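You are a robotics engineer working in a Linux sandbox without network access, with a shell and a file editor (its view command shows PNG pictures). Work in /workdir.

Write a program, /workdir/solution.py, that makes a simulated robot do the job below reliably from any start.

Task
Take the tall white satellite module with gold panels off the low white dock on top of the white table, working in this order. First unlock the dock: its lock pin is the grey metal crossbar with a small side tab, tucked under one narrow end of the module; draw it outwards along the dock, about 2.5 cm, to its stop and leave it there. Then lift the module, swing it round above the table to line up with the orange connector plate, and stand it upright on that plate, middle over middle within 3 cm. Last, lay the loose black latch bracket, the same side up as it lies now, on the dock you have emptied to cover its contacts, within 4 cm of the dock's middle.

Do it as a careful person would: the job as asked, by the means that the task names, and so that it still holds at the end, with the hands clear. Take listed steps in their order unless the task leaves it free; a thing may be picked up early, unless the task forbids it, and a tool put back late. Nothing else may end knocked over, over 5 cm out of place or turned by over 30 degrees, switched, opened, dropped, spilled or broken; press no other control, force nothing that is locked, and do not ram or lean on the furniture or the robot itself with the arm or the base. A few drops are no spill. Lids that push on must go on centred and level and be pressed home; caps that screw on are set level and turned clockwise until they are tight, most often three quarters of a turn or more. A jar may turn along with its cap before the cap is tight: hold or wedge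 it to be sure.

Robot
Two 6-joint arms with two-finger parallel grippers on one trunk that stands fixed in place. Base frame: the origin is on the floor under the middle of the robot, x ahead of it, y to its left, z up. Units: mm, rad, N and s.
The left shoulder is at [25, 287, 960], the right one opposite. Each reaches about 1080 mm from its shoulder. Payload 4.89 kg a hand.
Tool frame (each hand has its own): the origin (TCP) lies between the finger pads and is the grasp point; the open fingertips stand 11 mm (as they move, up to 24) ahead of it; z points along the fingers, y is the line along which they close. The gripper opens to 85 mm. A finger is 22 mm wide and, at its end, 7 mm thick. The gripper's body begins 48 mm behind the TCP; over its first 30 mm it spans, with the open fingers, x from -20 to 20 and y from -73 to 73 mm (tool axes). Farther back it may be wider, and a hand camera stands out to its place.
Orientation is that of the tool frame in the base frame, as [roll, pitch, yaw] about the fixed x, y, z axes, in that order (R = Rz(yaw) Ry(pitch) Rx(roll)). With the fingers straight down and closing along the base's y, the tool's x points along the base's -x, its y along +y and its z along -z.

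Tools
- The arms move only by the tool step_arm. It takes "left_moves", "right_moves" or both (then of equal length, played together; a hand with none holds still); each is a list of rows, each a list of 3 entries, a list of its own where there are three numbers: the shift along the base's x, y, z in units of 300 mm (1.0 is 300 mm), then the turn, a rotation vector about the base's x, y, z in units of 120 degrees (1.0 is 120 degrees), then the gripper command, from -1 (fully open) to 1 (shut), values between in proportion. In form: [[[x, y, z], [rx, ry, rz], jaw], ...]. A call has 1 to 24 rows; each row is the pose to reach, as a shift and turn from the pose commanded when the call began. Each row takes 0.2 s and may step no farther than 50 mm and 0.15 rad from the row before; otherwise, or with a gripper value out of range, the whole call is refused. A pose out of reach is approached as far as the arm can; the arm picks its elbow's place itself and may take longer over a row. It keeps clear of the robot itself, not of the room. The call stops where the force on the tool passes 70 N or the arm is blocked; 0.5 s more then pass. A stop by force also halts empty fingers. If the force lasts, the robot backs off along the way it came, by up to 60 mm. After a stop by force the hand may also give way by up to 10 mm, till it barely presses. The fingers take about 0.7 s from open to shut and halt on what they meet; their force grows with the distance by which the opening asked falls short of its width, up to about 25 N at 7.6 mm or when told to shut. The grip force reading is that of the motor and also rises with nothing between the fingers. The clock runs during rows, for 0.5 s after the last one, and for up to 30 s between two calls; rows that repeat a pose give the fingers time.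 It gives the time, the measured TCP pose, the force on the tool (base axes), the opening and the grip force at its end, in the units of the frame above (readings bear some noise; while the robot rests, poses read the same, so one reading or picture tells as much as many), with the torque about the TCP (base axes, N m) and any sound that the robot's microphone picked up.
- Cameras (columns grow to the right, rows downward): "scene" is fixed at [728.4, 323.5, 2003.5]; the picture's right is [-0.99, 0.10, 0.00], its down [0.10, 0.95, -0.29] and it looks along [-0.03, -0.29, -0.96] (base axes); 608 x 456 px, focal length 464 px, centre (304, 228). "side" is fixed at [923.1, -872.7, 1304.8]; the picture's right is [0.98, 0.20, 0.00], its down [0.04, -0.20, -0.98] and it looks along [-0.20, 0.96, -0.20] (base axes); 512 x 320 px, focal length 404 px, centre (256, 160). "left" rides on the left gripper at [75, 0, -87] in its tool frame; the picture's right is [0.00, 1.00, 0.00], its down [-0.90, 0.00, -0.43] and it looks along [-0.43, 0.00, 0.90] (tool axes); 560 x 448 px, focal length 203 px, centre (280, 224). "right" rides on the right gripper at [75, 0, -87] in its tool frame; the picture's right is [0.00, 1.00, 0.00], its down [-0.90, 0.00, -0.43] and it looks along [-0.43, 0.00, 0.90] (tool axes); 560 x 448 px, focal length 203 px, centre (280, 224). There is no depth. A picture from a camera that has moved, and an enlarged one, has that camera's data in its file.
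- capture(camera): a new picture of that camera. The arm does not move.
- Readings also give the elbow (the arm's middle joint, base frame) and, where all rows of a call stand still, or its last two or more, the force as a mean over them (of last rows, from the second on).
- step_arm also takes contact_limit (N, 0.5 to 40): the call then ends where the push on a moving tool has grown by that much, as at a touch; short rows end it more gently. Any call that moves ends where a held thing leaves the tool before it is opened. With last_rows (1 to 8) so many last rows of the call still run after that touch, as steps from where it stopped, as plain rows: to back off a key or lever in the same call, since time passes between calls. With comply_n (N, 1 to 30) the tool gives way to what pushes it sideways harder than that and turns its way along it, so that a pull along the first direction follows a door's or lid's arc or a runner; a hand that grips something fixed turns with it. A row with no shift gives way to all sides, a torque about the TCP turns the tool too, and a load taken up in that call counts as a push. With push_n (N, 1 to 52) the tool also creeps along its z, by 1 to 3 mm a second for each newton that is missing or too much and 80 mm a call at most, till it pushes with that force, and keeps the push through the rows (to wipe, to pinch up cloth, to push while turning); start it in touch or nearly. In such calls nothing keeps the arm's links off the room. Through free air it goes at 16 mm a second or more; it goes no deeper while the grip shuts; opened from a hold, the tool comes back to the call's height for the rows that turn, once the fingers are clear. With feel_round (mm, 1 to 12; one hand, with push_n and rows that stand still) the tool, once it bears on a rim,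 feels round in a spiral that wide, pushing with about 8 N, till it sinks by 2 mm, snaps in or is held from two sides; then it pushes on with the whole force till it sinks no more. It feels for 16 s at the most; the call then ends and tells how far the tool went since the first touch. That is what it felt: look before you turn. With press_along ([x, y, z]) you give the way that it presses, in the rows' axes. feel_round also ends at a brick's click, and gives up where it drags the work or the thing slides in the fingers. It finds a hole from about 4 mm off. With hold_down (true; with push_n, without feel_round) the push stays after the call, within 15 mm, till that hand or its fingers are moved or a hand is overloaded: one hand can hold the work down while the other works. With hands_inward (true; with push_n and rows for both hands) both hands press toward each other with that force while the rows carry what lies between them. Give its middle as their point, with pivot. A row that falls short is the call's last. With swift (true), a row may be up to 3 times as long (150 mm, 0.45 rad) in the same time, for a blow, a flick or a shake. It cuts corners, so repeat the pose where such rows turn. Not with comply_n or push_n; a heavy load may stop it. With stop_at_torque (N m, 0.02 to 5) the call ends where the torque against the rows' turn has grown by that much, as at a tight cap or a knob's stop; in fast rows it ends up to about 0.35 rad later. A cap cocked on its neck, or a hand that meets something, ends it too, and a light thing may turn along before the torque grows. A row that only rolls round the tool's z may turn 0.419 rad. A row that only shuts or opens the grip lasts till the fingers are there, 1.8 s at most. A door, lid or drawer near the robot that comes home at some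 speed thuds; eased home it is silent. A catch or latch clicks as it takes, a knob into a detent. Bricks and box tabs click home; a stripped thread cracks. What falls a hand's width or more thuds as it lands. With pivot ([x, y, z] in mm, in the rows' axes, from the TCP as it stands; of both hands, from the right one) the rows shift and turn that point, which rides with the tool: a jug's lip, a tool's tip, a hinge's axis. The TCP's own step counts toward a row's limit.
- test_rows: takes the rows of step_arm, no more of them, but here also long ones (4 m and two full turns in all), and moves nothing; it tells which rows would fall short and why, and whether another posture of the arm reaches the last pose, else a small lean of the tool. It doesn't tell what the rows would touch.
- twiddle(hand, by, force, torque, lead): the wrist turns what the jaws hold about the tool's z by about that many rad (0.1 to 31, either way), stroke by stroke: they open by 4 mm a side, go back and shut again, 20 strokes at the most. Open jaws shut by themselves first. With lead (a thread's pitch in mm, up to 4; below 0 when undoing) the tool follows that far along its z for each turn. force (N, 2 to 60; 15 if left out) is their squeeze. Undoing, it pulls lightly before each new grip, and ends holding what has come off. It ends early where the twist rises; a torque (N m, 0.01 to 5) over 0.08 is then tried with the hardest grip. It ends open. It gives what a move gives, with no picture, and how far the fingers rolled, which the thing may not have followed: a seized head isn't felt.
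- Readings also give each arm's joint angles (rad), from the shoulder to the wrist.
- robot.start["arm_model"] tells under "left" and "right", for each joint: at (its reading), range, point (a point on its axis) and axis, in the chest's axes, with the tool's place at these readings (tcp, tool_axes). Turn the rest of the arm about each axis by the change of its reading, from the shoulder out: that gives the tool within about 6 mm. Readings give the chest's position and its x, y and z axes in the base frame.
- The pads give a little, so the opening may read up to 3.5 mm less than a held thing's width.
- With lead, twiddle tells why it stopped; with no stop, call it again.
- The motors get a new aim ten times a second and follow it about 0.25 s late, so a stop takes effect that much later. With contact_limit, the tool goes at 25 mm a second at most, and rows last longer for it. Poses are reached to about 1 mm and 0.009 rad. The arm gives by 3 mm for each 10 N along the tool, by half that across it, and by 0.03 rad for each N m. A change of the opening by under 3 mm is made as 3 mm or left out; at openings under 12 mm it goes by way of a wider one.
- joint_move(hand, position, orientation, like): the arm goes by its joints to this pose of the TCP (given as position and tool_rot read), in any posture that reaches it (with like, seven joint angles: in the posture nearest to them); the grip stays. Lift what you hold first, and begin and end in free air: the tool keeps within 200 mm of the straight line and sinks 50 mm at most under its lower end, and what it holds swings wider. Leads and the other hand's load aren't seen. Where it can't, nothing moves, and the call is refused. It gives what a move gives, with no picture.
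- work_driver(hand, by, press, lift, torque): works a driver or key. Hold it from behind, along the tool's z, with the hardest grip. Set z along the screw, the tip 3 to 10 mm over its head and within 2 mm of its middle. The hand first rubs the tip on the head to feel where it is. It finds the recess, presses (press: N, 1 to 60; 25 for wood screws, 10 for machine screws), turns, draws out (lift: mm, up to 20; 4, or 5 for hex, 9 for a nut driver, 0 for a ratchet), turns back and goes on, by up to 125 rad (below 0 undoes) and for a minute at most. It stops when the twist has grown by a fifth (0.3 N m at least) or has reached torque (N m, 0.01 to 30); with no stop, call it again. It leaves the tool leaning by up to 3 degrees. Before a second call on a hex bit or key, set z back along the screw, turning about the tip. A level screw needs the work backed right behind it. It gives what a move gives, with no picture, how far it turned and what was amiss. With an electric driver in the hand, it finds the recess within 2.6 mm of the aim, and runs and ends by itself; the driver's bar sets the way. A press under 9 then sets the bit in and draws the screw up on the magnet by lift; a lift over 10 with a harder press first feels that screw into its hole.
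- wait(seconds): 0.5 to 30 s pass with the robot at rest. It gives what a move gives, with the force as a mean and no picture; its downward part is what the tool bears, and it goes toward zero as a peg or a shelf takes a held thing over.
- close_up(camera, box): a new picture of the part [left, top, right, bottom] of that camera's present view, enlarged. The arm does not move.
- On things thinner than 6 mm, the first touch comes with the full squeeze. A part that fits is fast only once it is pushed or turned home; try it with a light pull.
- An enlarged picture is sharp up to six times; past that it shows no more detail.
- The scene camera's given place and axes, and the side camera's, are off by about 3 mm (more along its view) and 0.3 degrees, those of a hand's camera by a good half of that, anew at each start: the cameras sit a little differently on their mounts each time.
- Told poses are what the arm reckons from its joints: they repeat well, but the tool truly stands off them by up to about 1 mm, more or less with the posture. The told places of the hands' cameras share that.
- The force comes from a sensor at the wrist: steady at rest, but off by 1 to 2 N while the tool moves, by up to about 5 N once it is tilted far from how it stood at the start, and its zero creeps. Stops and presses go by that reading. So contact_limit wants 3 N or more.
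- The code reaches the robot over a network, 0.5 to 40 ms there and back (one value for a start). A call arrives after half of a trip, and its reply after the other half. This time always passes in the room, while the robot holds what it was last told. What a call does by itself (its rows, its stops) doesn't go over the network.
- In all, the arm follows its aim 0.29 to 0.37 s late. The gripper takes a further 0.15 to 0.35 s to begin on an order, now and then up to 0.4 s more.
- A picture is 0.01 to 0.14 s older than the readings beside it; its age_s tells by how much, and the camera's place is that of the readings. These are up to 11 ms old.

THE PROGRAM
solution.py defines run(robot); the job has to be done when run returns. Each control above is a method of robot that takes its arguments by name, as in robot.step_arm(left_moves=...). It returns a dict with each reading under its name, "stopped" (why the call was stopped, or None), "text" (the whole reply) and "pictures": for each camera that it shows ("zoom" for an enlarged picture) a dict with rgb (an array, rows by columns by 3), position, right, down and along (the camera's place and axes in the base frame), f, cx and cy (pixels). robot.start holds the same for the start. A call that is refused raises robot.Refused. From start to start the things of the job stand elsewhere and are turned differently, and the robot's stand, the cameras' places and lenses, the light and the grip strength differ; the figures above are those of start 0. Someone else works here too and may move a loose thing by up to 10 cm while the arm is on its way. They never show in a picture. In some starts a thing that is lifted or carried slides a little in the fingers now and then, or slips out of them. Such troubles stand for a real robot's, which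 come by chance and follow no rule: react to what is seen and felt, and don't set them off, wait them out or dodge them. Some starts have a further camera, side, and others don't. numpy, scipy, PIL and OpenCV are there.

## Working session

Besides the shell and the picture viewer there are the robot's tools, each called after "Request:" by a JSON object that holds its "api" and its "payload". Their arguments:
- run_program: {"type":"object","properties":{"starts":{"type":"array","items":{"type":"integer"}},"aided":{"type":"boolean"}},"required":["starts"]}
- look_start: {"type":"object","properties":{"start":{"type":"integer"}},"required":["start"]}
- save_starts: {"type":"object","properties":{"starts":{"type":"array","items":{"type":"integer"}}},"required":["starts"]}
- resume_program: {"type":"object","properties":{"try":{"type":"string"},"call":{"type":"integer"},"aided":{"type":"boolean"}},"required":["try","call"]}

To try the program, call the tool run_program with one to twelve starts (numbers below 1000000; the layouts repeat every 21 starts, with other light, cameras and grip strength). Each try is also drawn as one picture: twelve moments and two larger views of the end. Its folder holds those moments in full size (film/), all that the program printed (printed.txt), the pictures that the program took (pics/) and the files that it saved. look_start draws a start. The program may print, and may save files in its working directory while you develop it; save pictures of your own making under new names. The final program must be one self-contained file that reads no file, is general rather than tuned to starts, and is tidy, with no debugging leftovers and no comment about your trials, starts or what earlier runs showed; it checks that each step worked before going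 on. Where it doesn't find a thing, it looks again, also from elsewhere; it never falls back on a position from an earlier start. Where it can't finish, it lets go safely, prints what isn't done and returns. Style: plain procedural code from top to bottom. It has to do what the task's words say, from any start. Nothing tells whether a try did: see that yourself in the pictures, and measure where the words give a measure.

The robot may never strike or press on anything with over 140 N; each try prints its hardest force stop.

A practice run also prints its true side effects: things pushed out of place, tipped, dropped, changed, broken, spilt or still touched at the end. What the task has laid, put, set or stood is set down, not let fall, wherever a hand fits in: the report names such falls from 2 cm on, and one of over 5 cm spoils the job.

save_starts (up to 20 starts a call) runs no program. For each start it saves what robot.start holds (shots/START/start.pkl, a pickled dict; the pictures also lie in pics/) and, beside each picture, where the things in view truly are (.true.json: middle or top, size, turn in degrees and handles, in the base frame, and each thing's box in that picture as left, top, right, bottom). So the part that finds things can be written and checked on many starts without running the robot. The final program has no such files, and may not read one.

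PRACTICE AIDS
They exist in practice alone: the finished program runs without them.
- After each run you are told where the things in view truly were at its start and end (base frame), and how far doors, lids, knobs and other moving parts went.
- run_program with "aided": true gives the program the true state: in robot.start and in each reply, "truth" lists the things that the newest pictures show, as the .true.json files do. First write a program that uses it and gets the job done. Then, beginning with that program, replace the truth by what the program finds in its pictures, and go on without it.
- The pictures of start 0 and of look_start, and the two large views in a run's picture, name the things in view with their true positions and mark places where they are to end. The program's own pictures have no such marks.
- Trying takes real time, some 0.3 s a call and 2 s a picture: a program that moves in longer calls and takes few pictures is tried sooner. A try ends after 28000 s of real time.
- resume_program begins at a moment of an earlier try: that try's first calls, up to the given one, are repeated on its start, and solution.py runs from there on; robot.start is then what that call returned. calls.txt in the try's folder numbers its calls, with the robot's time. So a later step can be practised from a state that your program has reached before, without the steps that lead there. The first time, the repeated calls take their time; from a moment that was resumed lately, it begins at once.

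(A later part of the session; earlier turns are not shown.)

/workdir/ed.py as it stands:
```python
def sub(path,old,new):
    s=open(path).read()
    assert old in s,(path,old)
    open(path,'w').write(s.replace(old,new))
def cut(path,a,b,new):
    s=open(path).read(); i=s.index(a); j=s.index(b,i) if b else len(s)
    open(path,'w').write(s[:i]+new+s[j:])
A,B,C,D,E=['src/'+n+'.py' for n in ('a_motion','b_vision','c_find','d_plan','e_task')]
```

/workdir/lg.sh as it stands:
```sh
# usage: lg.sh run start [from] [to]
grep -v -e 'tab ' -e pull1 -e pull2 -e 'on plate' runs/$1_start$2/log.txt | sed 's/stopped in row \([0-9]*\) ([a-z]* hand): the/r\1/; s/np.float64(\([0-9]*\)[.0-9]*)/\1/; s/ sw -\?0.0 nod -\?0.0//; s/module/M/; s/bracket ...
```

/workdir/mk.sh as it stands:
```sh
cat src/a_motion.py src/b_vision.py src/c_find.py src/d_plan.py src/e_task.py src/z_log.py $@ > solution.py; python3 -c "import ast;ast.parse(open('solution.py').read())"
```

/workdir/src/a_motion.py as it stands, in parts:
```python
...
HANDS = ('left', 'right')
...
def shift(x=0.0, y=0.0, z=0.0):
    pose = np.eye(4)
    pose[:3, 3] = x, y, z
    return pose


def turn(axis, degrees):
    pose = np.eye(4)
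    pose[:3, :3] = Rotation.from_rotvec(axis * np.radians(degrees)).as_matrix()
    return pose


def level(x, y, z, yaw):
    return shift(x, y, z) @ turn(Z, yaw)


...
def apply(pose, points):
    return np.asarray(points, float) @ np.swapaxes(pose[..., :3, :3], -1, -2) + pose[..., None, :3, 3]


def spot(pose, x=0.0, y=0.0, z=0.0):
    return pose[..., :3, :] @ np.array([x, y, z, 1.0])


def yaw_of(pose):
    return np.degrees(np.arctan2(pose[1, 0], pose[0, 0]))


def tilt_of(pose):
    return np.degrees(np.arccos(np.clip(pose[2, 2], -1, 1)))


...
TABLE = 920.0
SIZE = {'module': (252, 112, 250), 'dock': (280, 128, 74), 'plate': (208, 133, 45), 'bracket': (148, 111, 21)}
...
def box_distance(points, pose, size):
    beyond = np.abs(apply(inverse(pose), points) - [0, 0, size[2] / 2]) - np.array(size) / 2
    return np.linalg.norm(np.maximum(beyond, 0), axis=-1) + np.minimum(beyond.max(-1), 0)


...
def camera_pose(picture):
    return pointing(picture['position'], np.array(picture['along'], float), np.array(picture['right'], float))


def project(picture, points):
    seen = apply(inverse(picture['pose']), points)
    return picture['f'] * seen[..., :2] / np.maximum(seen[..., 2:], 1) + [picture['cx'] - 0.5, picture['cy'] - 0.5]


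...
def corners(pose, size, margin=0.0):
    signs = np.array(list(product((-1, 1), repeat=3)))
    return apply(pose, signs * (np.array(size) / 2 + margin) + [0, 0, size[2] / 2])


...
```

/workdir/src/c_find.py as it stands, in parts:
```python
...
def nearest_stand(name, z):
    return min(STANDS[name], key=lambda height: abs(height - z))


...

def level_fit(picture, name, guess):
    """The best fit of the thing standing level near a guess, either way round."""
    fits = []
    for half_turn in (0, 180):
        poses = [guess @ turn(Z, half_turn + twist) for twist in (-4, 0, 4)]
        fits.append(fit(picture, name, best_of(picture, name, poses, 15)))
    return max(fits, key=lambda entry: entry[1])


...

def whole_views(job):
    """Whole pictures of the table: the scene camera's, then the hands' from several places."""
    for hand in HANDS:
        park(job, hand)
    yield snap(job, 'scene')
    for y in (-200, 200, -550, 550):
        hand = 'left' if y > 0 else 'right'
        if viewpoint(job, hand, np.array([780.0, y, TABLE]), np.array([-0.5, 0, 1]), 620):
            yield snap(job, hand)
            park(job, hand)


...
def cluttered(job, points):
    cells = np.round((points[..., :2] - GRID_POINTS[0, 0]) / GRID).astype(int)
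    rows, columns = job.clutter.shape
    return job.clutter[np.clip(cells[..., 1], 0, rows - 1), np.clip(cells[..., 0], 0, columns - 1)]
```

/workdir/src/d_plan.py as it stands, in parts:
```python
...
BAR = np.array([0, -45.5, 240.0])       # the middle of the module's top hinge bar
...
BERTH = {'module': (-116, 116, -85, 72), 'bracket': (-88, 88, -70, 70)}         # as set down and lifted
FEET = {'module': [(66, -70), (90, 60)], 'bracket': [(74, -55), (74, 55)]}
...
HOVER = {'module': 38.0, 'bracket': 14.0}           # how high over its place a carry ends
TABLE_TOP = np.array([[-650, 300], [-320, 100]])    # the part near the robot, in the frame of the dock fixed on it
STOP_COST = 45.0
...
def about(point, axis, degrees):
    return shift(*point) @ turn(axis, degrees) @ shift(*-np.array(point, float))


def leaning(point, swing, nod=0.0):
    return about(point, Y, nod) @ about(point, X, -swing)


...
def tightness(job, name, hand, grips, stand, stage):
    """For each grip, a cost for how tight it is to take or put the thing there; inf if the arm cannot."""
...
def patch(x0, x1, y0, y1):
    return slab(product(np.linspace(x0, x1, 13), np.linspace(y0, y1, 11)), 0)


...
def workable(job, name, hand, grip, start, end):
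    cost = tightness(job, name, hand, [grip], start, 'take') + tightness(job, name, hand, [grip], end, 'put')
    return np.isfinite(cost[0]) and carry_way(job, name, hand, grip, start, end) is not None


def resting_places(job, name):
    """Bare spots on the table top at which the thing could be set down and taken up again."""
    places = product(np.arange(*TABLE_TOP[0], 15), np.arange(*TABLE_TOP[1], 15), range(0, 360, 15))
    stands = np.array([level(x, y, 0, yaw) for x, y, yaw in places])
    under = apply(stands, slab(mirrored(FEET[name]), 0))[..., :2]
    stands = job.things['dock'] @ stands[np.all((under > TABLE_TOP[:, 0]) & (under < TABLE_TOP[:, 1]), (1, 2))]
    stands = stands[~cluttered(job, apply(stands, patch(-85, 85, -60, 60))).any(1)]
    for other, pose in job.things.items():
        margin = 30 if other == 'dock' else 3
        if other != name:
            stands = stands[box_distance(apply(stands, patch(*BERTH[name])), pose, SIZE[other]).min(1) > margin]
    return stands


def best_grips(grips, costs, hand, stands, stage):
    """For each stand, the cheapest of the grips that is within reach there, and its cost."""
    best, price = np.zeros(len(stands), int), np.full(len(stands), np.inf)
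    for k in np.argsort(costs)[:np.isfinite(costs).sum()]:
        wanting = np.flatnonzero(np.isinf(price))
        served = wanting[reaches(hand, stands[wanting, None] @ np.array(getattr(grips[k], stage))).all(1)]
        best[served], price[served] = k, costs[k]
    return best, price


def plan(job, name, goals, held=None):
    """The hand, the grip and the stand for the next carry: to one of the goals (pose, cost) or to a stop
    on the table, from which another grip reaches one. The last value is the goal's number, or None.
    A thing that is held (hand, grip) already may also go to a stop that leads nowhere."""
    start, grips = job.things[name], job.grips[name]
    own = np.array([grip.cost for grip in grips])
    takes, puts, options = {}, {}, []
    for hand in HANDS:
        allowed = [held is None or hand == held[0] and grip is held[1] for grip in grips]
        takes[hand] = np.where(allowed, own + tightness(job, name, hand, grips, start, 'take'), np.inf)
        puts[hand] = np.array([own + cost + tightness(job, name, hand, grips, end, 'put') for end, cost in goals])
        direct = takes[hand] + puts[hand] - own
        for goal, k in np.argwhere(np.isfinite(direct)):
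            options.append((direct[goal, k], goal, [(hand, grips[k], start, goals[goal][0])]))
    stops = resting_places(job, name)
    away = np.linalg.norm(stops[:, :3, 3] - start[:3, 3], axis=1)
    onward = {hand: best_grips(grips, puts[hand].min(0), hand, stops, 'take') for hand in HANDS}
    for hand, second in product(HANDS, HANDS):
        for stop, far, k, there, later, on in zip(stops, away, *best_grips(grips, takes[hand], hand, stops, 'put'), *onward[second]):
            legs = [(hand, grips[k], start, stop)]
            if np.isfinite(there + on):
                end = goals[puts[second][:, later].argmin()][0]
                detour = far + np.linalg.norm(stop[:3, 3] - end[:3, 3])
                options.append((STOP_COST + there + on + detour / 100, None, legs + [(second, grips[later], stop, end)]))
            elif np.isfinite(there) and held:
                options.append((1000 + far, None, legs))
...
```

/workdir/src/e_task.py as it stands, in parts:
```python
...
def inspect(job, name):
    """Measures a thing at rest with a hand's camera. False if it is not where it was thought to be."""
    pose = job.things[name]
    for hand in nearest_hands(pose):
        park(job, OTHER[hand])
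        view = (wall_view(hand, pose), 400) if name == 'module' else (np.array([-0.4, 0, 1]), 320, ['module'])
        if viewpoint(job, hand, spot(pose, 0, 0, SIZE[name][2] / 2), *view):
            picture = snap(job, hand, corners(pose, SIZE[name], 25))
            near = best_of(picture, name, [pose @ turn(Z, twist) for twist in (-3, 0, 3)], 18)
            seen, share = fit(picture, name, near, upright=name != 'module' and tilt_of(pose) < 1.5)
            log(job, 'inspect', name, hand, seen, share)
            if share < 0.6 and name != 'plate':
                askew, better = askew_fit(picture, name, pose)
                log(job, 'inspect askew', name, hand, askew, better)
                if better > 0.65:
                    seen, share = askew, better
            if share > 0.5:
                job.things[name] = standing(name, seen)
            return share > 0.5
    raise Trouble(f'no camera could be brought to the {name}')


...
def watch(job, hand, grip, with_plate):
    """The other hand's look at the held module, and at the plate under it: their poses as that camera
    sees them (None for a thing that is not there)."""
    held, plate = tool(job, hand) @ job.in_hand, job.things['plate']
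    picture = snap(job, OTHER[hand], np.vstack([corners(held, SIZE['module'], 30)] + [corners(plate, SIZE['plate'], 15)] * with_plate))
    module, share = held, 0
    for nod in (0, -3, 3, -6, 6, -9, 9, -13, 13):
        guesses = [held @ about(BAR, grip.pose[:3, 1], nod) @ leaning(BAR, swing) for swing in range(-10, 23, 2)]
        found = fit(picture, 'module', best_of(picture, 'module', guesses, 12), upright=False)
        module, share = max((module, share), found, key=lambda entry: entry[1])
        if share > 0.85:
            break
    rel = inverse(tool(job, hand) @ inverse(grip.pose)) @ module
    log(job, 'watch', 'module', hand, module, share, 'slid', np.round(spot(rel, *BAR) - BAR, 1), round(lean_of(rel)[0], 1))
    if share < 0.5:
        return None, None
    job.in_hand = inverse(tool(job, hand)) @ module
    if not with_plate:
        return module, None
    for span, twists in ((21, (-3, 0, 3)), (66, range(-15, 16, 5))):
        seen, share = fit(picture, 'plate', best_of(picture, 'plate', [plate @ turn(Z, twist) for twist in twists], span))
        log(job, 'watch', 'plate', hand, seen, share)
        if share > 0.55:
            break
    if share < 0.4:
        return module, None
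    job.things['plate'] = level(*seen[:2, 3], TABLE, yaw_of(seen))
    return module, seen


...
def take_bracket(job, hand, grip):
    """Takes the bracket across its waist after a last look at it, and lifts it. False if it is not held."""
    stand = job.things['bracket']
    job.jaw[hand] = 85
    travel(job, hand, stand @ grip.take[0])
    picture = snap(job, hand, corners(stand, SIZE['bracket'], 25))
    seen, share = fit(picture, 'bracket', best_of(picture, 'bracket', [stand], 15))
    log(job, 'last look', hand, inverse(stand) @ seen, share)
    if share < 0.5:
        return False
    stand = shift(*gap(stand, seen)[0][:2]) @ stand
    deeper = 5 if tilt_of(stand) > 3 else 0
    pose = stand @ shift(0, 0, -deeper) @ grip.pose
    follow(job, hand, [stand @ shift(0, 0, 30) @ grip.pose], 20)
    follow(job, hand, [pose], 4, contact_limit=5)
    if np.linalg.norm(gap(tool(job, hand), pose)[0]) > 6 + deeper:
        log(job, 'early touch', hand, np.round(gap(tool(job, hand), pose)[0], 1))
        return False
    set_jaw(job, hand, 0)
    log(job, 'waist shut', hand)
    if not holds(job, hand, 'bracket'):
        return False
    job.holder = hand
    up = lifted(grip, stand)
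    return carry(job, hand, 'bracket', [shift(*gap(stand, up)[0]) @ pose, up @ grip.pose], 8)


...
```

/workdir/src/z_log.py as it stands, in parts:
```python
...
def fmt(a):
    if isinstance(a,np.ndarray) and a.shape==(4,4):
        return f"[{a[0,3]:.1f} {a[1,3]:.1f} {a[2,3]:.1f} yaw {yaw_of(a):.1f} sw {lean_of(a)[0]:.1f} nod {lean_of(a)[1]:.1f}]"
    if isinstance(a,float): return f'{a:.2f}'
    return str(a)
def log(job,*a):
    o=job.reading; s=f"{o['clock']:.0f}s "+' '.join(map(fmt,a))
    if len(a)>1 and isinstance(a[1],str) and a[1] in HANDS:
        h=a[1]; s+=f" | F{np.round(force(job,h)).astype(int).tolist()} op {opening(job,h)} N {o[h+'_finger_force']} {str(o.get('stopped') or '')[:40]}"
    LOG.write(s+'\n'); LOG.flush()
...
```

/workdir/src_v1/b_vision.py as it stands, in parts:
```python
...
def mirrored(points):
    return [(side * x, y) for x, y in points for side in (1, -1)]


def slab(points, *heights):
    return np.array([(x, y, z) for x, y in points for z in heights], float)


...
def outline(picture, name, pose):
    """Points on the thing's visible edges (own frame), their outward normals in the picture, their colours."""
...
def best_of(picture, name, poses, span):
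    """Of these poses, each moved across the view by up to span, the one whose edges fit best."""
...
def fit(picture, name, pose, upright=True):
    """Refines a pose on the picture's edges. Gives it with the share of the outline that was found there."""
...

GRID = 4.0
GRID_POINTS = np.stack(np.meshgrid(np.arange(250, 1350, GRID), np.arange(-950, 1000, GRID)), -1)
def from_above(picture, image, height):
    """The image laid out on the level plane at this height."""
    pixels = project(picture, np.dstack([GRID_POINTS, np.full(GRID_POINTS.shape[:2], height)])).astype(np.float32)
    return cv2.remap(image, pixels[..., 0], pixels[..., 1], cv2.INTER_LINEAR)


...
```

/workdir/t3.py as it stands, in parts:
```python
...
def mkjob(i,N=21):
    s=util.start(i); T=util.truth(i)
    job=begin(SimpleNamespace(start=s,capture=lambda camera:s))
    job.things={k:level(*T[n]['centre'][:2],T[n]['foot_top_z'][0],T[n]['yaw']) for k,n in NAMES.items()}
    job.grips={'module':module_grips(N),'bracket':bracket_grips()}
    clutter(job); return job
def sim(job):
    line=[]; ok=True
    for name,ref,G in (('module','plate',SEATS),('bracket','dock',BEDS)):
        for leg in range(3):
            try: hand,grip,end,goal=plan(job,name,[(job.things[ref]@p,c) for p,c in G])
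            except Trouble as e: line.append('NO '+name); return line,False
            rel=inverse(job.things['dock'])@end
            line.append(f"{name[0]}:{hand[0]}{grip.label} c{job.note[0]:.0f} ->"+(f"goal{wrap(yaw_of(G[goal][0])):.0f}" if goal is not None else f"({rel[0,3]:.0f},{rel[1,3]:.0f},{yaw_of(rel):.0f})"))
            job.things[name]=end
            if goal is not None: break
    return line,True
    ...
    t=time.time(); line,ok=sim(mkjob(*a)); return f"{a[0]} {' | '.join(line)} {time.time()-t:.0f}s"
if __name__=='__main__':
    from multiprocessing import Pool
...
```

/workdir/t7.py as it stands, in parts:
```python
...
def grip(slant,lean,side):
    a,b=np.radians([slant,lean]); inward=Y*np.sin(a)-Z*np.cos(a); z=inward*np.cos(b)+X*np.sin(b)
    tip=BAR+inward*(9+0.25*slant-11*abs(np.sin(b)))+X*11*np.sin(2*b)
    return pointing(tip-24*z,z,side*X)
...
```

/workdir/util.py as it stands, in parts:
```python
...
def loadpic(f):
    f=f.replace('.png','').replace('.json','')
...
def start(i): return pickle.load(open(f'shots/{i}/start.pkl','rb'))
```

```bash
cd /workdir; cat > sm.sh <<'E'
# usage: sm.sh run  -> short summary per start
for d in runs/$1_start*; do s=${d##*start}; echo "== $s L$((s%21)) N$(grep -m1 'tab ' $d/log.txt | sed 's/.* N //') nudge $(grep -m1 nudge $d/log.txt | awk '{print $5}')"; sh lg.sh $1 $s | grep -e plan -e '!!' -e slid -e early -e back -e STOP -e 'no view' -e plain -e why -e askew | sed 's/watch M \([LR]\) \[[^]]*\]/w\1/; s/\[[0-9. -]*yaw[^]]*\]//; s/| F.*//' | cut -c1-110 | awk '/slid/{if(n++>0)next} /plan/{n=0} {printf "%s; ", $0} END{print ""}'; done
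E
sh sm.sh 048; sh lg.sh 048 339
```

```text
== 336 L0 N40.6  nudge 5.82
44s plan (59, [('r', (30, -30, 0, 0)), ('l', (25, 0, 0, 0))]) None ; 75s wR 0.92 slid [-0.3  3.3 -1.5] 0.30; 103s plan (0, [('l', (25, 0, 0, 0))]) 0 ; 140s wL 0.94 slid [-0.9  2.6 -4.2] 1.20; 176s plan (18, [('r', 35)]) 12 ; 
== 337 L1 N21.9  nudge 5.11
40s plan (79, [('l', (30, 0, 103, 0))]) 0 ; 87s wL 0.74 slid [-4.4  1.8 -4.8] 8.00; 132s plan (21, [('l', -25)]) 15 ; 
== 338 L2 N37.5  nudge 4.81
42s plan (51, [('r', (30, 0, 0, 0)), ('l', (25, 0, 0, 0))]) None ; 82s wR 0.96 slid [ 1.5  1.8 -2.6] -2.20; 110s plan (0, [('l', (25, 0, 0, 0))]) 0 ; 146s wL 0.85 slid [ 2.3 -5.8 -0.6] 0.90; 181s plan (1, [('r', 10)]) 13 ; 214s inspect askew B R  0.74; 
== 339 L3 N35.7  nudge 4.41
41s STOPPED no arm can move the M where it has to go; 
== 340 L4 N31.3  nudge 5.25
42s plan (55, [('r', (30, -10, 0, 0)), ('l', (30, 0, 0, 0))]) None ; 80s wR 0.98 slid [ 1.2 -1.2  0.1] -1.50; 110s plan (0, [('l', (30, 0, 0, 0))]) 0 ; 161s wL 1.00 slid [ 2.3  2.6 -2.5] -1.50; 197s plan (1, [('r', 10)]) 13 ; 
== 341 L5 N27.6  nudge 4.96
38s plan (1, [('l', (25, 0, 0, 0))]) 0 ; 77s wL 0.94 slid [-2.8 -3.  -6.1] 2.60; 108s plan (0, [('l', 0)]) 13 ; 
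== 342 L6 N27.5  nudge 4.80
40s plan (9, [('r', (35, -10, 0, 0))]) 0 ; 76s wR 0.86 slid [ 5.4  4.9 -1.7] -1.30; 121s plan (1, [('r', 10)]) 13 ; 140s    !! R 6.40 r15 held thing L the tool; the commanded pose is now the measured one [ 0.19  0.65  1.    1.; 153s plan (9, [('r', 10)]) 13 ; 
== 343 L7 N32.9  nudge 5.10
39s plan (1, [('r', (25, -10, 0, 0))]) 0 ; 76s wR 0.98 slid [-4.4 -3.1  3.8] 0.00; 99s inspect askew M R  0.38; 113s plan (0, [('l', (30, 0, 0, 0))]) 0 ; 151s wL 1.00 slid [-3.7  3.8 -0.9] -1.50; 185s plan (0, [('r', 0)]) 13 ; 200s    !! R 40.10 r13 held thing L the tool; the commanded pose is now the measured one [-0.22  0.32  1.51  1; 212s plan (0, [('r', 0)]) 13 ; 
== 344 L8 N21.0  nudge 4.74
41s plan (10, [('l', (25, 30, 0, 0))]) 0 ; 79s wL 0.98 slid [-0.8  2.3 -6.2] -2.00; 110s plan (63, [('l', 15)]) 22 ; 
== 345 L9 N43.1  nudge 4.88
39s plan (0, [('r', (25, 0, 0, 0))]) 0 ; 81s wR 0.98 slid [ 0.6 -1.6 -2.3] 3.50; 116s plan (0, [('r', 0)]) 13 ; 128s    !! R 0.40 r5 held thing L the tool; the commanded pose is now the measured one [-0.04  0.36  1.59  1.9; 143s plan (0, [('r', 0)]) 13 ; 160s    !! R 54.90 r12 held thing L the tool; the commanded pose is now the measured one [-0.07  0.45  1.32  1; 173s plan (0, [('r', -5)]) 13 ; 
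== 346 L10 N28.1  nudge 4.97
43s plan (86, [('r', (30, -40, 30, 0)), ('l', (25, 0, 0, 0))]) None ; 77s wR 0.96 slid [-3.  -0.7  0.3] 0.00; 104s plan (1, [('l', (25, 0, 0, 0))]) 0 ; 151s wL 0.97 slid [-2.2 -1.2 -4.7] -2.50; 182s plan (67, [('l', 0), ('r', 35)]) None ; 235s plan (18, [('r', 35)]) 12 ; 
== 347 L11 N26.0  nudge 4.83
39s plan (2, [('l', (30, -10, 0, 0))]) 0 ; 77s wL 0.79 slid [ 1.6  3.6 -0. ] -0.70; 115s plan (0, [('l', 0)]) 13 ; 
6s sighting M scene [1038.9 -191.1 975.0 yaw -107.5] 0.93
6s sighting plate scene [973.0 181.4 920.0 yaw -72.2] 1.00
6s sighting B scene [838.0 -218.5 920.0 yaw -152.9] 0.97
15s inspect M R [1039.0 -196.5 976.3 yaw -111.2 sw -2.0 nod -0.3] 0.65
36s inspect M R [1033.5 -190.5 974.3 yaw -107.4 sw 0.3 nod 0.1] 1.00
41s sighting plate scene [973.0 181.4 920.0 yaw -72.2] 1.00
41s STOPPED no arm can move the M where it has to go
```

```bash
cd /workdir; sh lg.sh 048 343 10 34; ls runs/048_start339/pics; grep -h 'inspect module' runs/04[18]*/log.txt | awk '{print $NF, $0}' | sed 's/|.*//' | awk '{print $NF}' | sort | uniq -c | tr '\n' ';'
```

```text
54s bar shut R -0.80 | F[-4, 4, 4] op 24.4 N 33.4 
76s watch M R [823.8 4.4 993.9 yaw -109.7 sw 4.7 nod 0.5] 0.98 slid [-4.4 -3.1  3.8] 0.00
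76s watch plate R [813.4 5.1 922.0 yaw -109.6 sw 0.0 nod -0.1] 0.75
76s miss R [  3.8   1.1 -13.7] 0.10 | F[-2, 3, -12] op 24.4 N 32.8 
78s watch M R [823.6 -1.5 979.8 yaw -109.4 sw 4.7 nod 0.1] 0.98 slid [-3.9 -2.2  3.5] 0.10
78s watch plate R [813.8 4.5 921.5 yaw -109.6 sw -0.1 nod -0.1] 0.79
78s miss R [-1.2 -0.1 -0.8] -0.10 | F[-2, 1, -12] op 24.4 N 33.0 
78s watch M R [824.6 -1.0 979.1 yaw -109.5 sw 4.6 nod 0.0] 0.98 slid [-3.9 -2.7  3.5] 0.10
78s watch plate R [813.4 4.6 921.6 yaw -109.6 sw -0.0 nod -0.1] 0.80
78s miss R [-0.5 -1.3 -0.1] -0.00 | F[-2, 2, -12] op 24.4 N 32.9 
80s watch M R [823.5 0.6 979.1 yaw -109.6 sw 4.7 nod 0.1] 0.98 slid [-3.9 -2.3  3.3] 0.10
80s watch plate R [813.3 4.7 921.6 yaw -109.7 sw 0.1 nod -0.0] 0.81
80s miss R [0.7 0.1 0. ] -0.10 | F[-2, 1, -13] op 24.4 N 33.1 
83s touch R 5.70 | F[-2, 2, -12] op 23.5 N 32.8 r12 forc
83s watch M R [836.7 -11.6 951.6 yaw -109.5 sw 1.5 nod -1.8] 0.98 slid [-4.2  1.7 -4.6] -3.10
86s watch M R [836.4 -13.0 950.0 yaw -109.8 sw -0.1 nod -0.2] 1.00 slid [-4.4  1.5 -5.1] -3.20
86s stood R [7.9 16.7 1.4 yaw -0.1 sw -0.1 nod -0.2] | F[-1, 4, -8] op 23.5 N 32.6 r7 force
86s release R | F[-1, 4, -8] op 23.5 N 32.6 r7 force
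99s inspect M R [821.7 -11.0 954.6 yaw -110.1 sw 0.4 nod -0.2] 0.42
99s inspect askew M R [797.1 -21.1 985.1 yaw 60.6 sw 8.5 nod 7.9] 0.38
106s sighting M scene [839.7 -15.3 947.0 yaw -110.3] 0.88
113s inspect M R [837.2 -17.8 942.2 yaw -110.0 sw 0.8 nod -0.4] 1.00
113s plan (0, [('l', (30, 0, 0, 0))]) 0 [823.3 0.1 947.0 yaw -109.7]
129s narrow L | F[-1, 0, 0] op 28.3 N 0.2 
133s deep L 1.10 | F[-1, 0, 1] op 28.3 N 0.2 r14 force
000_left.json
000_left.png
000_right.json
000_right.png
000_scene.json
000_scene.png
000_side.json
000_side.png
004_scene.json
004_scene.png
005_zoom.json
005_zoom.png
006_zoom.json
006_zoom.png
007_zoom.json
007_zoom.png
008_scene.json
008_scene.png
009_zoom.json
009_zoom.png
010_scene.json
010_scene.png
011_zoom.json
011_zoom.png
012_zoom.json
012_zoom.png
013_zoom.json
013_zoom.png
014_scene.json
014_scene.png
017_zoom.json
017_zoom.png
032_zoom.json
032_zoom.png
035_scene.json
035_scene.png
036_zoom.json
036_zoom.png
      1 0.42;      1 0.65;      1 0.67;      1 0.71;      1 0.72;      1 0.78;      1 0.79;      2 0.81;      2 0.82;      1 0.83;      1 0.90;      3 0.92;      4 0.94;      5 0.96;      9 0.98;     44 1.00;
```

```bash
cd /workdir; sed -n 1,40p vz.py; sed -n 1,8p util.py; cat > t11.py <<'E'
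from vz import *
p=util.loadpic('runs/048_start339/pics/017_zoom.png') if True else None
p['pose']=camera_pose(p)
pose=level(1038.9,-191.1,975,-107.5)
for tw in (-3,0,3):
    near=best_of(p,'module',[pose@turn(Z,tw)],18); s,sh=fit(p,'module',near,upright=False); print(tw,fmt(near),fmt(s),sh)
    s2,sh=fit(p,'module',s,upright=False); print('   again',fmt(s2),sh)
    s,sh=fit(p,'module',near); print('   upright',fmt(s),sh)
E
python3 t11.py
```

```text
from solution import *
import solution as S
from PIL import Image
import util,pickle,glob
def draw(p,name,pose,shapes=None,span=2):
    im=p['rgb'].copy()
    pts,n,seen,found=edges(p,name,pose,span); px=project(p,apply(pose,pts))
    miss=np.abs(dot(px-seen,n))
    for a,f,m in zip(px,found,miss):
        cv2.circle(im,tuple(int(v) for v in np.round(a*8)),10,(0,255,0) if f and m<max(1,.8*scale(p,pose)) else (255,255,0) if f else (255,0,255),-1,cv2.LINE_AA,3)
    return im
def views():
    out=[]
    for d in sorted(glob.glob('runs/*/views.pkl')):
        th,vs=pickle.load(open(d,'rb'))
        for i,(n,p) in enumerate(vs):
            if n!='all': out.append((d.split('/')[1]+':'+str(i),n,p,th[n]))
    return out
import json,pickle,numpy as np,cv2,glob
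from PIL import Image,ImageDraw
def loadpic(f):
    f=f.replace('.png','').replace('.json','')
    j=json.load(open(f+'.json')); p={k:(np.array(v,float) if isinstance(v,list) else v) for k,v in j.items()}
    p['rgb']=np.array(Image.open(f+'.png').convert('RGB')); return p
def proj(p,P):
    d=np.asarray(P,float)-p['position']; z=d@p['along']
-3 [1038.0 -194.0 975.0 yaw -110.5 sw -0.0 nod -0.0] [1039.0 -196.5 976.3 yaw -111.2 sw -2.1 nod -0.3] 0.6458333333333334
   again [1033.3 -190.8 974.6 yaw -107.4 sw 0.3 nod 0.1] 1.0
   upright [1033.4 -190.9 974.7 yaw -107.4 sw 0.1 nod 0.1] 1.0
0 [1038.1 -194.0 972.0 yaw -107.5 sw -0.0 nod -0.0] [1033.3 -190.8 974.6 yaw -107.4 sw 0.3 nod 0.1] 1.0
   again [1033.3 -190.8 974.6 yaw -107.4 sw 0.3 nod 0.1] 1.0
   upright [1033.4 -190.9 974.7 yaw -107.4 sw 0.1 nod 0.1] 1.0
3 [1038.9 -191.1 975.0 yaw -104.5 sw -0.0 nod -0.0] [1033.8 -190.6 974.7 yaw -107.0 sw 0.2 nod 0.1] 0.9791666666666666
   again [1033.3 -190.8 974.6 yaw -107.4 sw 0.3 nod 0.1] 1.0
   upright [1033.4 -190.9 974.7 yaw -107.4 sw 0.1 nod 0.1] 1.0
```

View /workdir/runs/048_start339/pics/017_zoom.png

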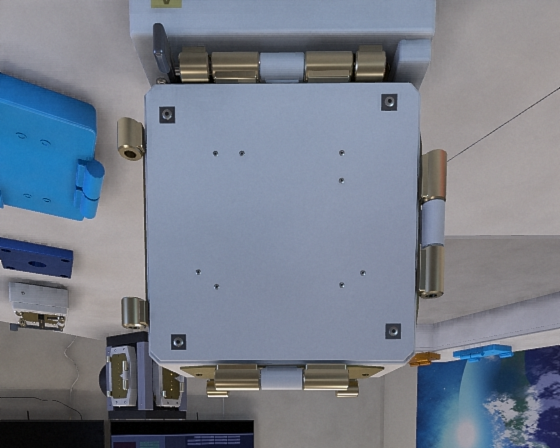

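```bash
cd /workdir; python3 - <<'E'
from ed import *
cut(B,"GRID = 4.0","GRID_POINTS",'''def search(picture, name, groups, span, upright=True):
    """The best fit that is reached from any of these groups of poses, and its share of the outline."""
    best = (groups[0][0], 0.0)
    for poses in groups:
        first = fit(picture, name, best_of(picture, name, poses, span), upright)
        best = max(best, first, fit(picture, name, first[0], upright), key=lambda entry: entry[1])
        if best[1] > 0.9:
            break
    return best


GRID = 4.0
''')
cut(C,"def level_fit(","def whole_views(",'''def twisted(pose, twists):
    return [pose @ turn(Z, twist) for twist in twists]


def level_fit(picture, name, guess):
    """The best fit of the thing standing level near a guess, either way round."""
    fits = [search(picture, name, [twisted(guess, half_turn + np.array([-4, 0, 4]))], 15) for half_turn in (0, 180)]
    return max(fits, key=lambda entry: entry[1])


def askew_fit(picture, name, guess):
    """The best fit of the thing near a guess if it has been dropped and one of its sides is propped up."""
    eye, half = picture['pose'][:3, 3], SIZE[name][2] / 2
    ray = spot(guess, 0, 0, half) - eye
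    foot = nearest_stand(name, corners(guess, SIZE[name])[:, 2].min())
    groups = []
    for half_turn, way in product((0, 180), range(0, 360, 90)):
        groups.append([])
        for tilt, aside, twist in product((8, 16, 24, 32, 40), (-30, 0, 30), (-8, 0, 8)):
            pose = turn(Z, yaw_of(guess) + half_turn + twist) @ turn(turn(Z, way + aside)[:3, 0], tilt) @ shift(0, 0, -half)
            height = foot - corners(pose, SIZE[name], -3)[:, 2].min()
            groups[-1].append(shift(*eye + ray * (height - eye[2]) / ray[2]) @ pose)
    return search(picture, name, groups, 15, upright=False)


''')
sub(E,"""            near = best_of(picture, name, [pose @ turn(Z, twist) for twist in (-3, 0, 3)], 18)
            seen, share = fit(picture, name, near, upright=name != 'module' and tilt_of(pose) < 1.5)
""","""            groups = [[guess] for guess in twisted(pose, (0, -3, 3))]
            seen, share = search(picture, name, groups, 21, upright=name != 'module' and tilt_of(pose) < 1.5)
""")
cut(E,"    module, share = held, 0\n","    rel = inverse","""    nods = [held @ about(BAR, grip.pose[:3, 1], nod) for nod in (0, -3, 3, -6, 6, -9, 9, -13, 13)]
    groups = [[nod @ leaning(BAR, swing) for swing in range(-10, 23, 2)] for nod in nods]
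    module, share = search(picture, 'module', groups, 12, upright=False)
""")
sub(E,"fit(picture, 'plate', best_of(picture, 'plate', [plate @ turn(Z, twist) for twist in twists], span))","search(picture, 'plate', [twisted(plate, twists)], span)")
sub(E,"fit(picture, 'bracket', best_of(picture, 'bracket', [stand], 15))","search(picture, 'bracket', [[stand]], 15)")
sub(D,"""    A thing that is held (hand, grip) already may also go to a stop that leads nowhere.\"\"\"""","""    Failing that, it goes to a stop at which it is easier to take. A held (hand, grip) thing keeps its grip.\"\"\"""")
sub(D,"takes, puts, options = {}, {}, []","takes, puts, options, makeshifts = {}, {}, [], []")
cut(D,"    for hand, second in product(HANDS, HANDS):","            job.note",'''    again = np.min([best_grips(grips, own, hand, stops, 'take')[1] for hand in HANDS], 0)
    for hand in HANDS:
        first, there = best_grips(grips, takes[hand], hand, stops, 'put')
        for k in np.flatnonzero(np.isfinite(there)):
            leg = (hand, grips[first[k]], start, stops[k])
            makeshifts.append((there[k] + min(again[k], 500) + away[k] / 20, None, [leg]))
            for second, (later, on) in onward.items():
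                end = goals[puts[second][:, later[k]].argmin()][0]
                detour = away[k] + np.linalg.norm(stops[k, :3, 3] - end[:3, 3])
                options.append((STOP_COST + there[k] + on[k] + detour / 100, None, [leg, (second, grips[later[k]], stops[k], end)]))
    for cost, goal, legs in cheapest(options, 400) + cheapest(makeshifts, 100):
        if all(workable(job, name, *leg) for leg in legs):
''')
sub(D,"def plan(",'''def cheapest(options, count):
    return sorted((option for option in options if np.isfinite(option[0])), key=lambda option: option[0])[:count]


def plan(''')
E
sh mk.sh; cat > t12.py <<'E'
from t3 import *
def one2(a):
    i,N,seed=a; t=time.time(); job=mkjob(i,N); r=np.random.default_rng(seed*100+i)
    d=job.things['dock']; e=level(*r.normal(size=2)*3.5,0,r.normal()*0.6)
    job.things['dock']=d@e; job.things['module']=job.things['module']@e
    for k in ('plate','bracket'): job.things[k]=job.things[k]@level(*r.normal(size=2)*4.5,0,r.normal()*0.7)
    line,ok=sim(job); return f"{i} N{N} {' | '.join(line)} {time.time()-t:.0f}s"
if __name__=='__main__':
    from multiprocessing import Pool
    L=eval(sys.argv[1]); Ns=eval(sys.argv[2]); S=eval(sys.argv[3])
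    for l in Pool().map(one2,[(i,N,s) for i in L for N in Ns for s in S]): print(l.replace(', ',','))
E
OMP_NUM_THREADS=1 python3 t12.py [3,15] [21,26,36] [1,2,3]
```

```text
3 N21 m:r(30,-40,108,0) c236 ->(-125,-230,15) | m:l(30,60,0,0) c117 ->goal0 | b:r-45 c45 ->goal-20 6s
3 N21 m:r(35,-50,57,3) c279 ->(-125,-215,30) | m:l(30,50,0,0) c37 ->goal0 | b:r-45 c45 ->goal-20 7s
3 N21 NO module 3s
3 N26 m:r(35,-50,57,0) c146 ->(-155,-215,30) | m:l(35,40,0,0) c24 ->goal0 | b:r-45 c45 ->goal-20 5s
3 N26 m:r(35,-50,57,0) c139 ->(-125,-215,30) | m:l(30,40,0,0) c17 ->goal0 | b:r-45 c45 ->goal-20 5s
3 N26 NO module 2s
3 N36 m:r(35,-40,18,0) c87 ->(-155,-215,30) | m:l(30,20,0,0) c5 ->goal0 | b:r-45 c45 ->goal-20 4s
3 N36 m:r(35,-40,24,0) c90 ->(-125,-215,30) | m:l(30,20,0,0) c5 ->goal0 | b:r-45 c45 ->goal-20 5s
3 N36 NO module 2s
15 N21 m:r(30,-40,108,0) c200 ->(-215,-215,-45) | m:l(25,-30,0,0) c51 ->goal-180 | b:r-30 c67 ->goal-30 13s
15 N21 m:r(30,-40,108,0) c200 ->(-230,-215,-30) | m:l(30,-30,0,0) c51 ->goal-180 | b:r-35 c71 ->goal-30 14s
15 N21 m:r(30,-40,108,0) c201 ->(-230,-215,-30) | m:l(30,-30,0,0) c51 ->goal-180 | b:r-35 c71 ->goal-30 18s
15 N26 m:r(35,-50,57,0) c168 ->(-260,-200,-30) | m:l(30,-20,0,0) c45 ->goal-180 | b:r-30 c67 ->goal-30 11s
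15 N26 m:r(35,-50,57,0) c168 ->(-245,-200,-45) | m:l(30,-20,0,0) c45 ->goal-180 | b:r-35 c71 ->goal-30 11s
15 N26 m:r(35,-50,57,0) c168 ->(-260,-200,-30) | m:l(30,-20,0,0) c45 ->goal-180 | b:r-35 c71 ->goal-30 13s
15 N36 m:r(35,-40,18,0) c125 ->(-245,-170,0) | m:l(30,-10,0,0) c42 ->goal-180 | b:r-30 c67 ->goal-30 13s
15 N36 m:r(35,-40,24,0) c128 ->(-245,-170,-15) | m:l(30,-10,0,0) c42 ->goal-180 | b:r-35 c71 ->goal-30 11s
15 N36 m:r(35,-40,24,0) c128 ->(-230,-170,-15) | m:l(30,-10,0,0) c42 ->goal-180 | b:r-35 c71 ->goal-30 12s
```

```bash
cd /workdir; cat > t13.py <<'E'
from t3 import *
i=int(sys.argv[1]); N=float(sys.argv[2])
job=mkjob(i,N); name='module'
s=util.start(i); p=dict(s['pictures']['scene']); p['pose']=camera_pose(p)
im=from_above(p,p['rgb'],TABLE).copy(); im[job.clutter]=(im[job.clutter]*0.6+np.array([100,0,0])).astype(np.uint8)
im=cv2.resize(im,None,fx=3,fy=3)
def px(P): return np.round((np.asarray(P)[...,:2]-GRID_POINTS[0,0])/GRID*3).astype(np.int32)
def poly(P,c): cv2.polylines(im,[px(P)],True,c,1,cv2.LINE_AA)
d=job.things['dock']; T=TABLE_TOP
poly(apply(d,[(T[0,0],T[1,0],0),(T[0,1],T[1,0],0),(T[0,1],T[1,1],0),(T[0,0],T[1,1],0)]),(0,255,255))
def rect(pose,a,b,c): poly(apply(pose,[(-a,-b,0),(a,-b,0),(a,b,0),(-a,b,0)]),c)
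for k,v in job.things.items(): rect(v,SIZE[k][0]/2,SIZE[k][1]/2,(255,255,0))
stops=resting_places(job,name); grips=job.grips[name]
own=np.array([g.cost for g in grips]); t=own+tightness(job,name,'right',grips,job.things[name],'take')
b,pr=best_grips(grips,t,'right',stops,'put')
for st,c in zip(stops,pr):
    cv2.line(im,tuple(map(int,px(spot(st)))),tuple(map(int,px(spot(st,12)))),(0,255,0) if np.isfinite(c) else (255,0,255),1)
Image.fromarray(im[::-1][300:1150,150:]).save('v/map.png')
E
python3 t13.py 3 26
```

```text
(no output)
```

View /workdir/v/map.png

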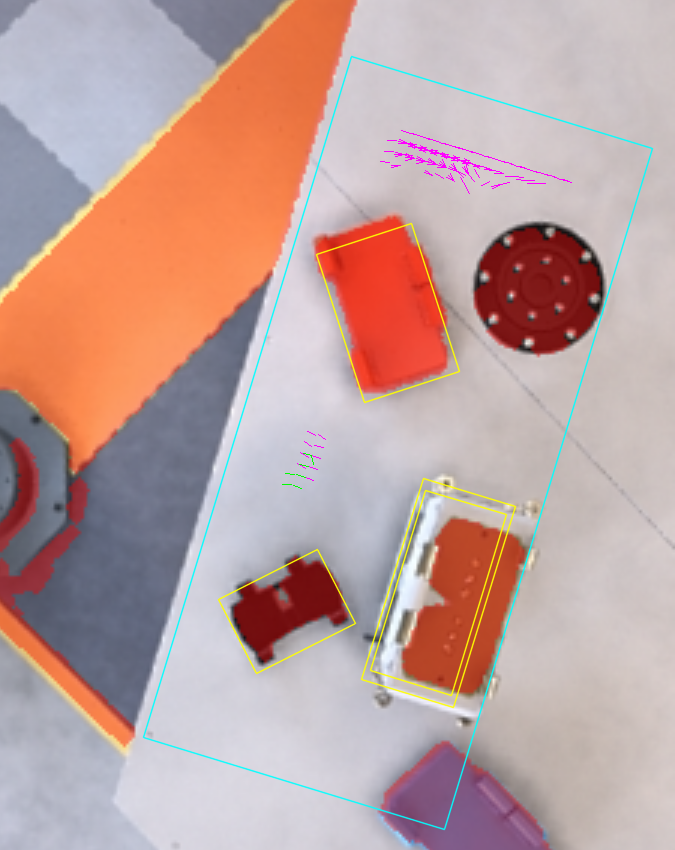

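```bash
cd /workdir; python3 - <<'E'
from ed import *
cut(D,"def resting_places(","def best_grips(",'''def resting_places(job, name):
    """Bare spots on the table top, near the thing, at which it could be set down and taken up again."""
    places = np.array([shift(x, y) for x, y in product(np.arange(*TABLE_TOP[0], 10), np.arange(*TABLE_TOP[1], 10))])
    near = np.linalg.norm(spot(job.things['dock'] @ places) - job.things[name][:3, 3], axis=1) < 450
    stands = (places[near, None] @ np.array(twisted(np.eye(4), range(0, 360, 10)))).reshape(-1, 4, 4)
    under = apply(stands, slab(mirrored(FEET[name]), 0))[..., :2]
    stands = job.things['dock'] @ stands[np.all((under > TABLE_TOP[:, 0]) & (under < TABLE_TOP[:, 1]), (1, 2))]
    for other, pose in job.things.items():
        margin = 30 if other == 'dock' else 3
        if other != name:
            stands = stands[box_distance(stands[:, :3, 3], pose, SIZE[other]) > 70]
            stands = stands[box_distance(apply(stands, patch(*BERTH[name])), pose, SIZE[other]).min(1) > margin]
    stands = stands[~cluttered(job, apply(stands, patch(-85, 85, -60, 60))).any(1)]
    return np.random.default_rng(0).permutation(stands)[:1200]


''')
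sub(D,"[[-650, 300], [-320, 100]]","[[-650, 360], [-320, 100]]")
E
sh mk.sh; cat > t14.py <<'E'
from t3 import *
ims=[]
for i in (0,3,5,7,8,11,14,16,18,20):
    job=mkjob(i,30); s=util.start(i); p=dict(s['pictures']['scene']); p['pose']=camera_pose(p)
    xs,ys=np.meshgrid(np.arange(-100,560,2.5),np.arange(200,-450,-2.5))
    P=apply(job.things['dock'],np.dstack([xs,ys,0*xs]).reshape(-1,3)).reshape(*xs.shape,3); q=project(p,P).astype(np.float32)
    im=cv2.remap(p['rgb'],q[...,0],q[...,1],cv2.INTER_LINEAR); cv2.rectangle(im,(-5,40),(184,208),(255,0,0),1); ims.append(im)
Image.fromarray(np.vstack([np.hstack(ims[:5]),np.hstack(ims[5:])])).save('v/map.png')
E
python3 t14.py; OMP_NUM_THREADS=1 python3 t12.py [3] [21,26,36] [1,2,3,4]
```

```text
3 N21 m:r(30,-40,108,0) c236 ->(-120,-220,20) | m:l(30,60,0,0) c117 ->goal0 | b:r-45 c45 ->goal-20 12s
3 N21 m:r(35,-40,108,0) c196 ->(-120,-230,20) | m:l(30,50,0,0) c37 ->goal0 | b:r-45 c45 ->goal-20 13s
3 N21 m:r(35,-60,66,0) c213 ->(-120,-220,30) | m:l(30,50,0,0) c37 ->goal0 | b:r-45 c45 ->goal-20 12s
3 N21 m:r(35,-40,108,0) c247 ->(-120,-230,20) | m:l(30,60,0,0) c117 ->goal0 | b:r-45 c45 ->goal-20 12s
3 N26 m:r(35,-50,57,0) c146 ->(-160,-220,30) | m:l(35,40,0,0) c24 ->goal0 | b:r-45 c45 ->goal-20 10s
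3 N26 m:r(35,-50,57,0) c139 ->(-130,-220,30) | m:l(30,40,0,0) c17 ->goal0 | b:r-45 c45 ->goal-20 11s
3 N26 m:r(35,-50,57,0) c139 ->(-120,-220,30) | m:l(30,40,0,0) c17 ->goal0 | b:r-45 c45 ->goal-20 11s
3 N26 m:r(35,-50,57,0) c146 ->(-140,-220,30) | m:l(35,40,0,0) c24 ->goal0 | b:r-45 c45 ->goal-20 9s
3 N36 m:r(35,-40,18,0) c87 ->(-160,-220,30) | m:l(30,20,0,0) c5 ->goal0 | b:r-45 c45 ->goal-20 10s
3 N36 m:r(35,-40,24,0) c90 ->(-130,-220,30) | m:l(30,20,0,0) c5 ->goal0 | b:r-45 c45 ->goal-20 11s
3 N36 m:r(35,-40,24,0) c90 ->(-120,-220,30) | m:l(30,20,0,0) c5 ->goal0 | b:r-45 c45 ->goal-20 11s
3 N36 m:r(35,-40,24,0) c90 ->(-140,-220,30) | m:l(30,20,0,0) c5 ->goal0 | b:r-45 c45 ->goal-20 10s
```

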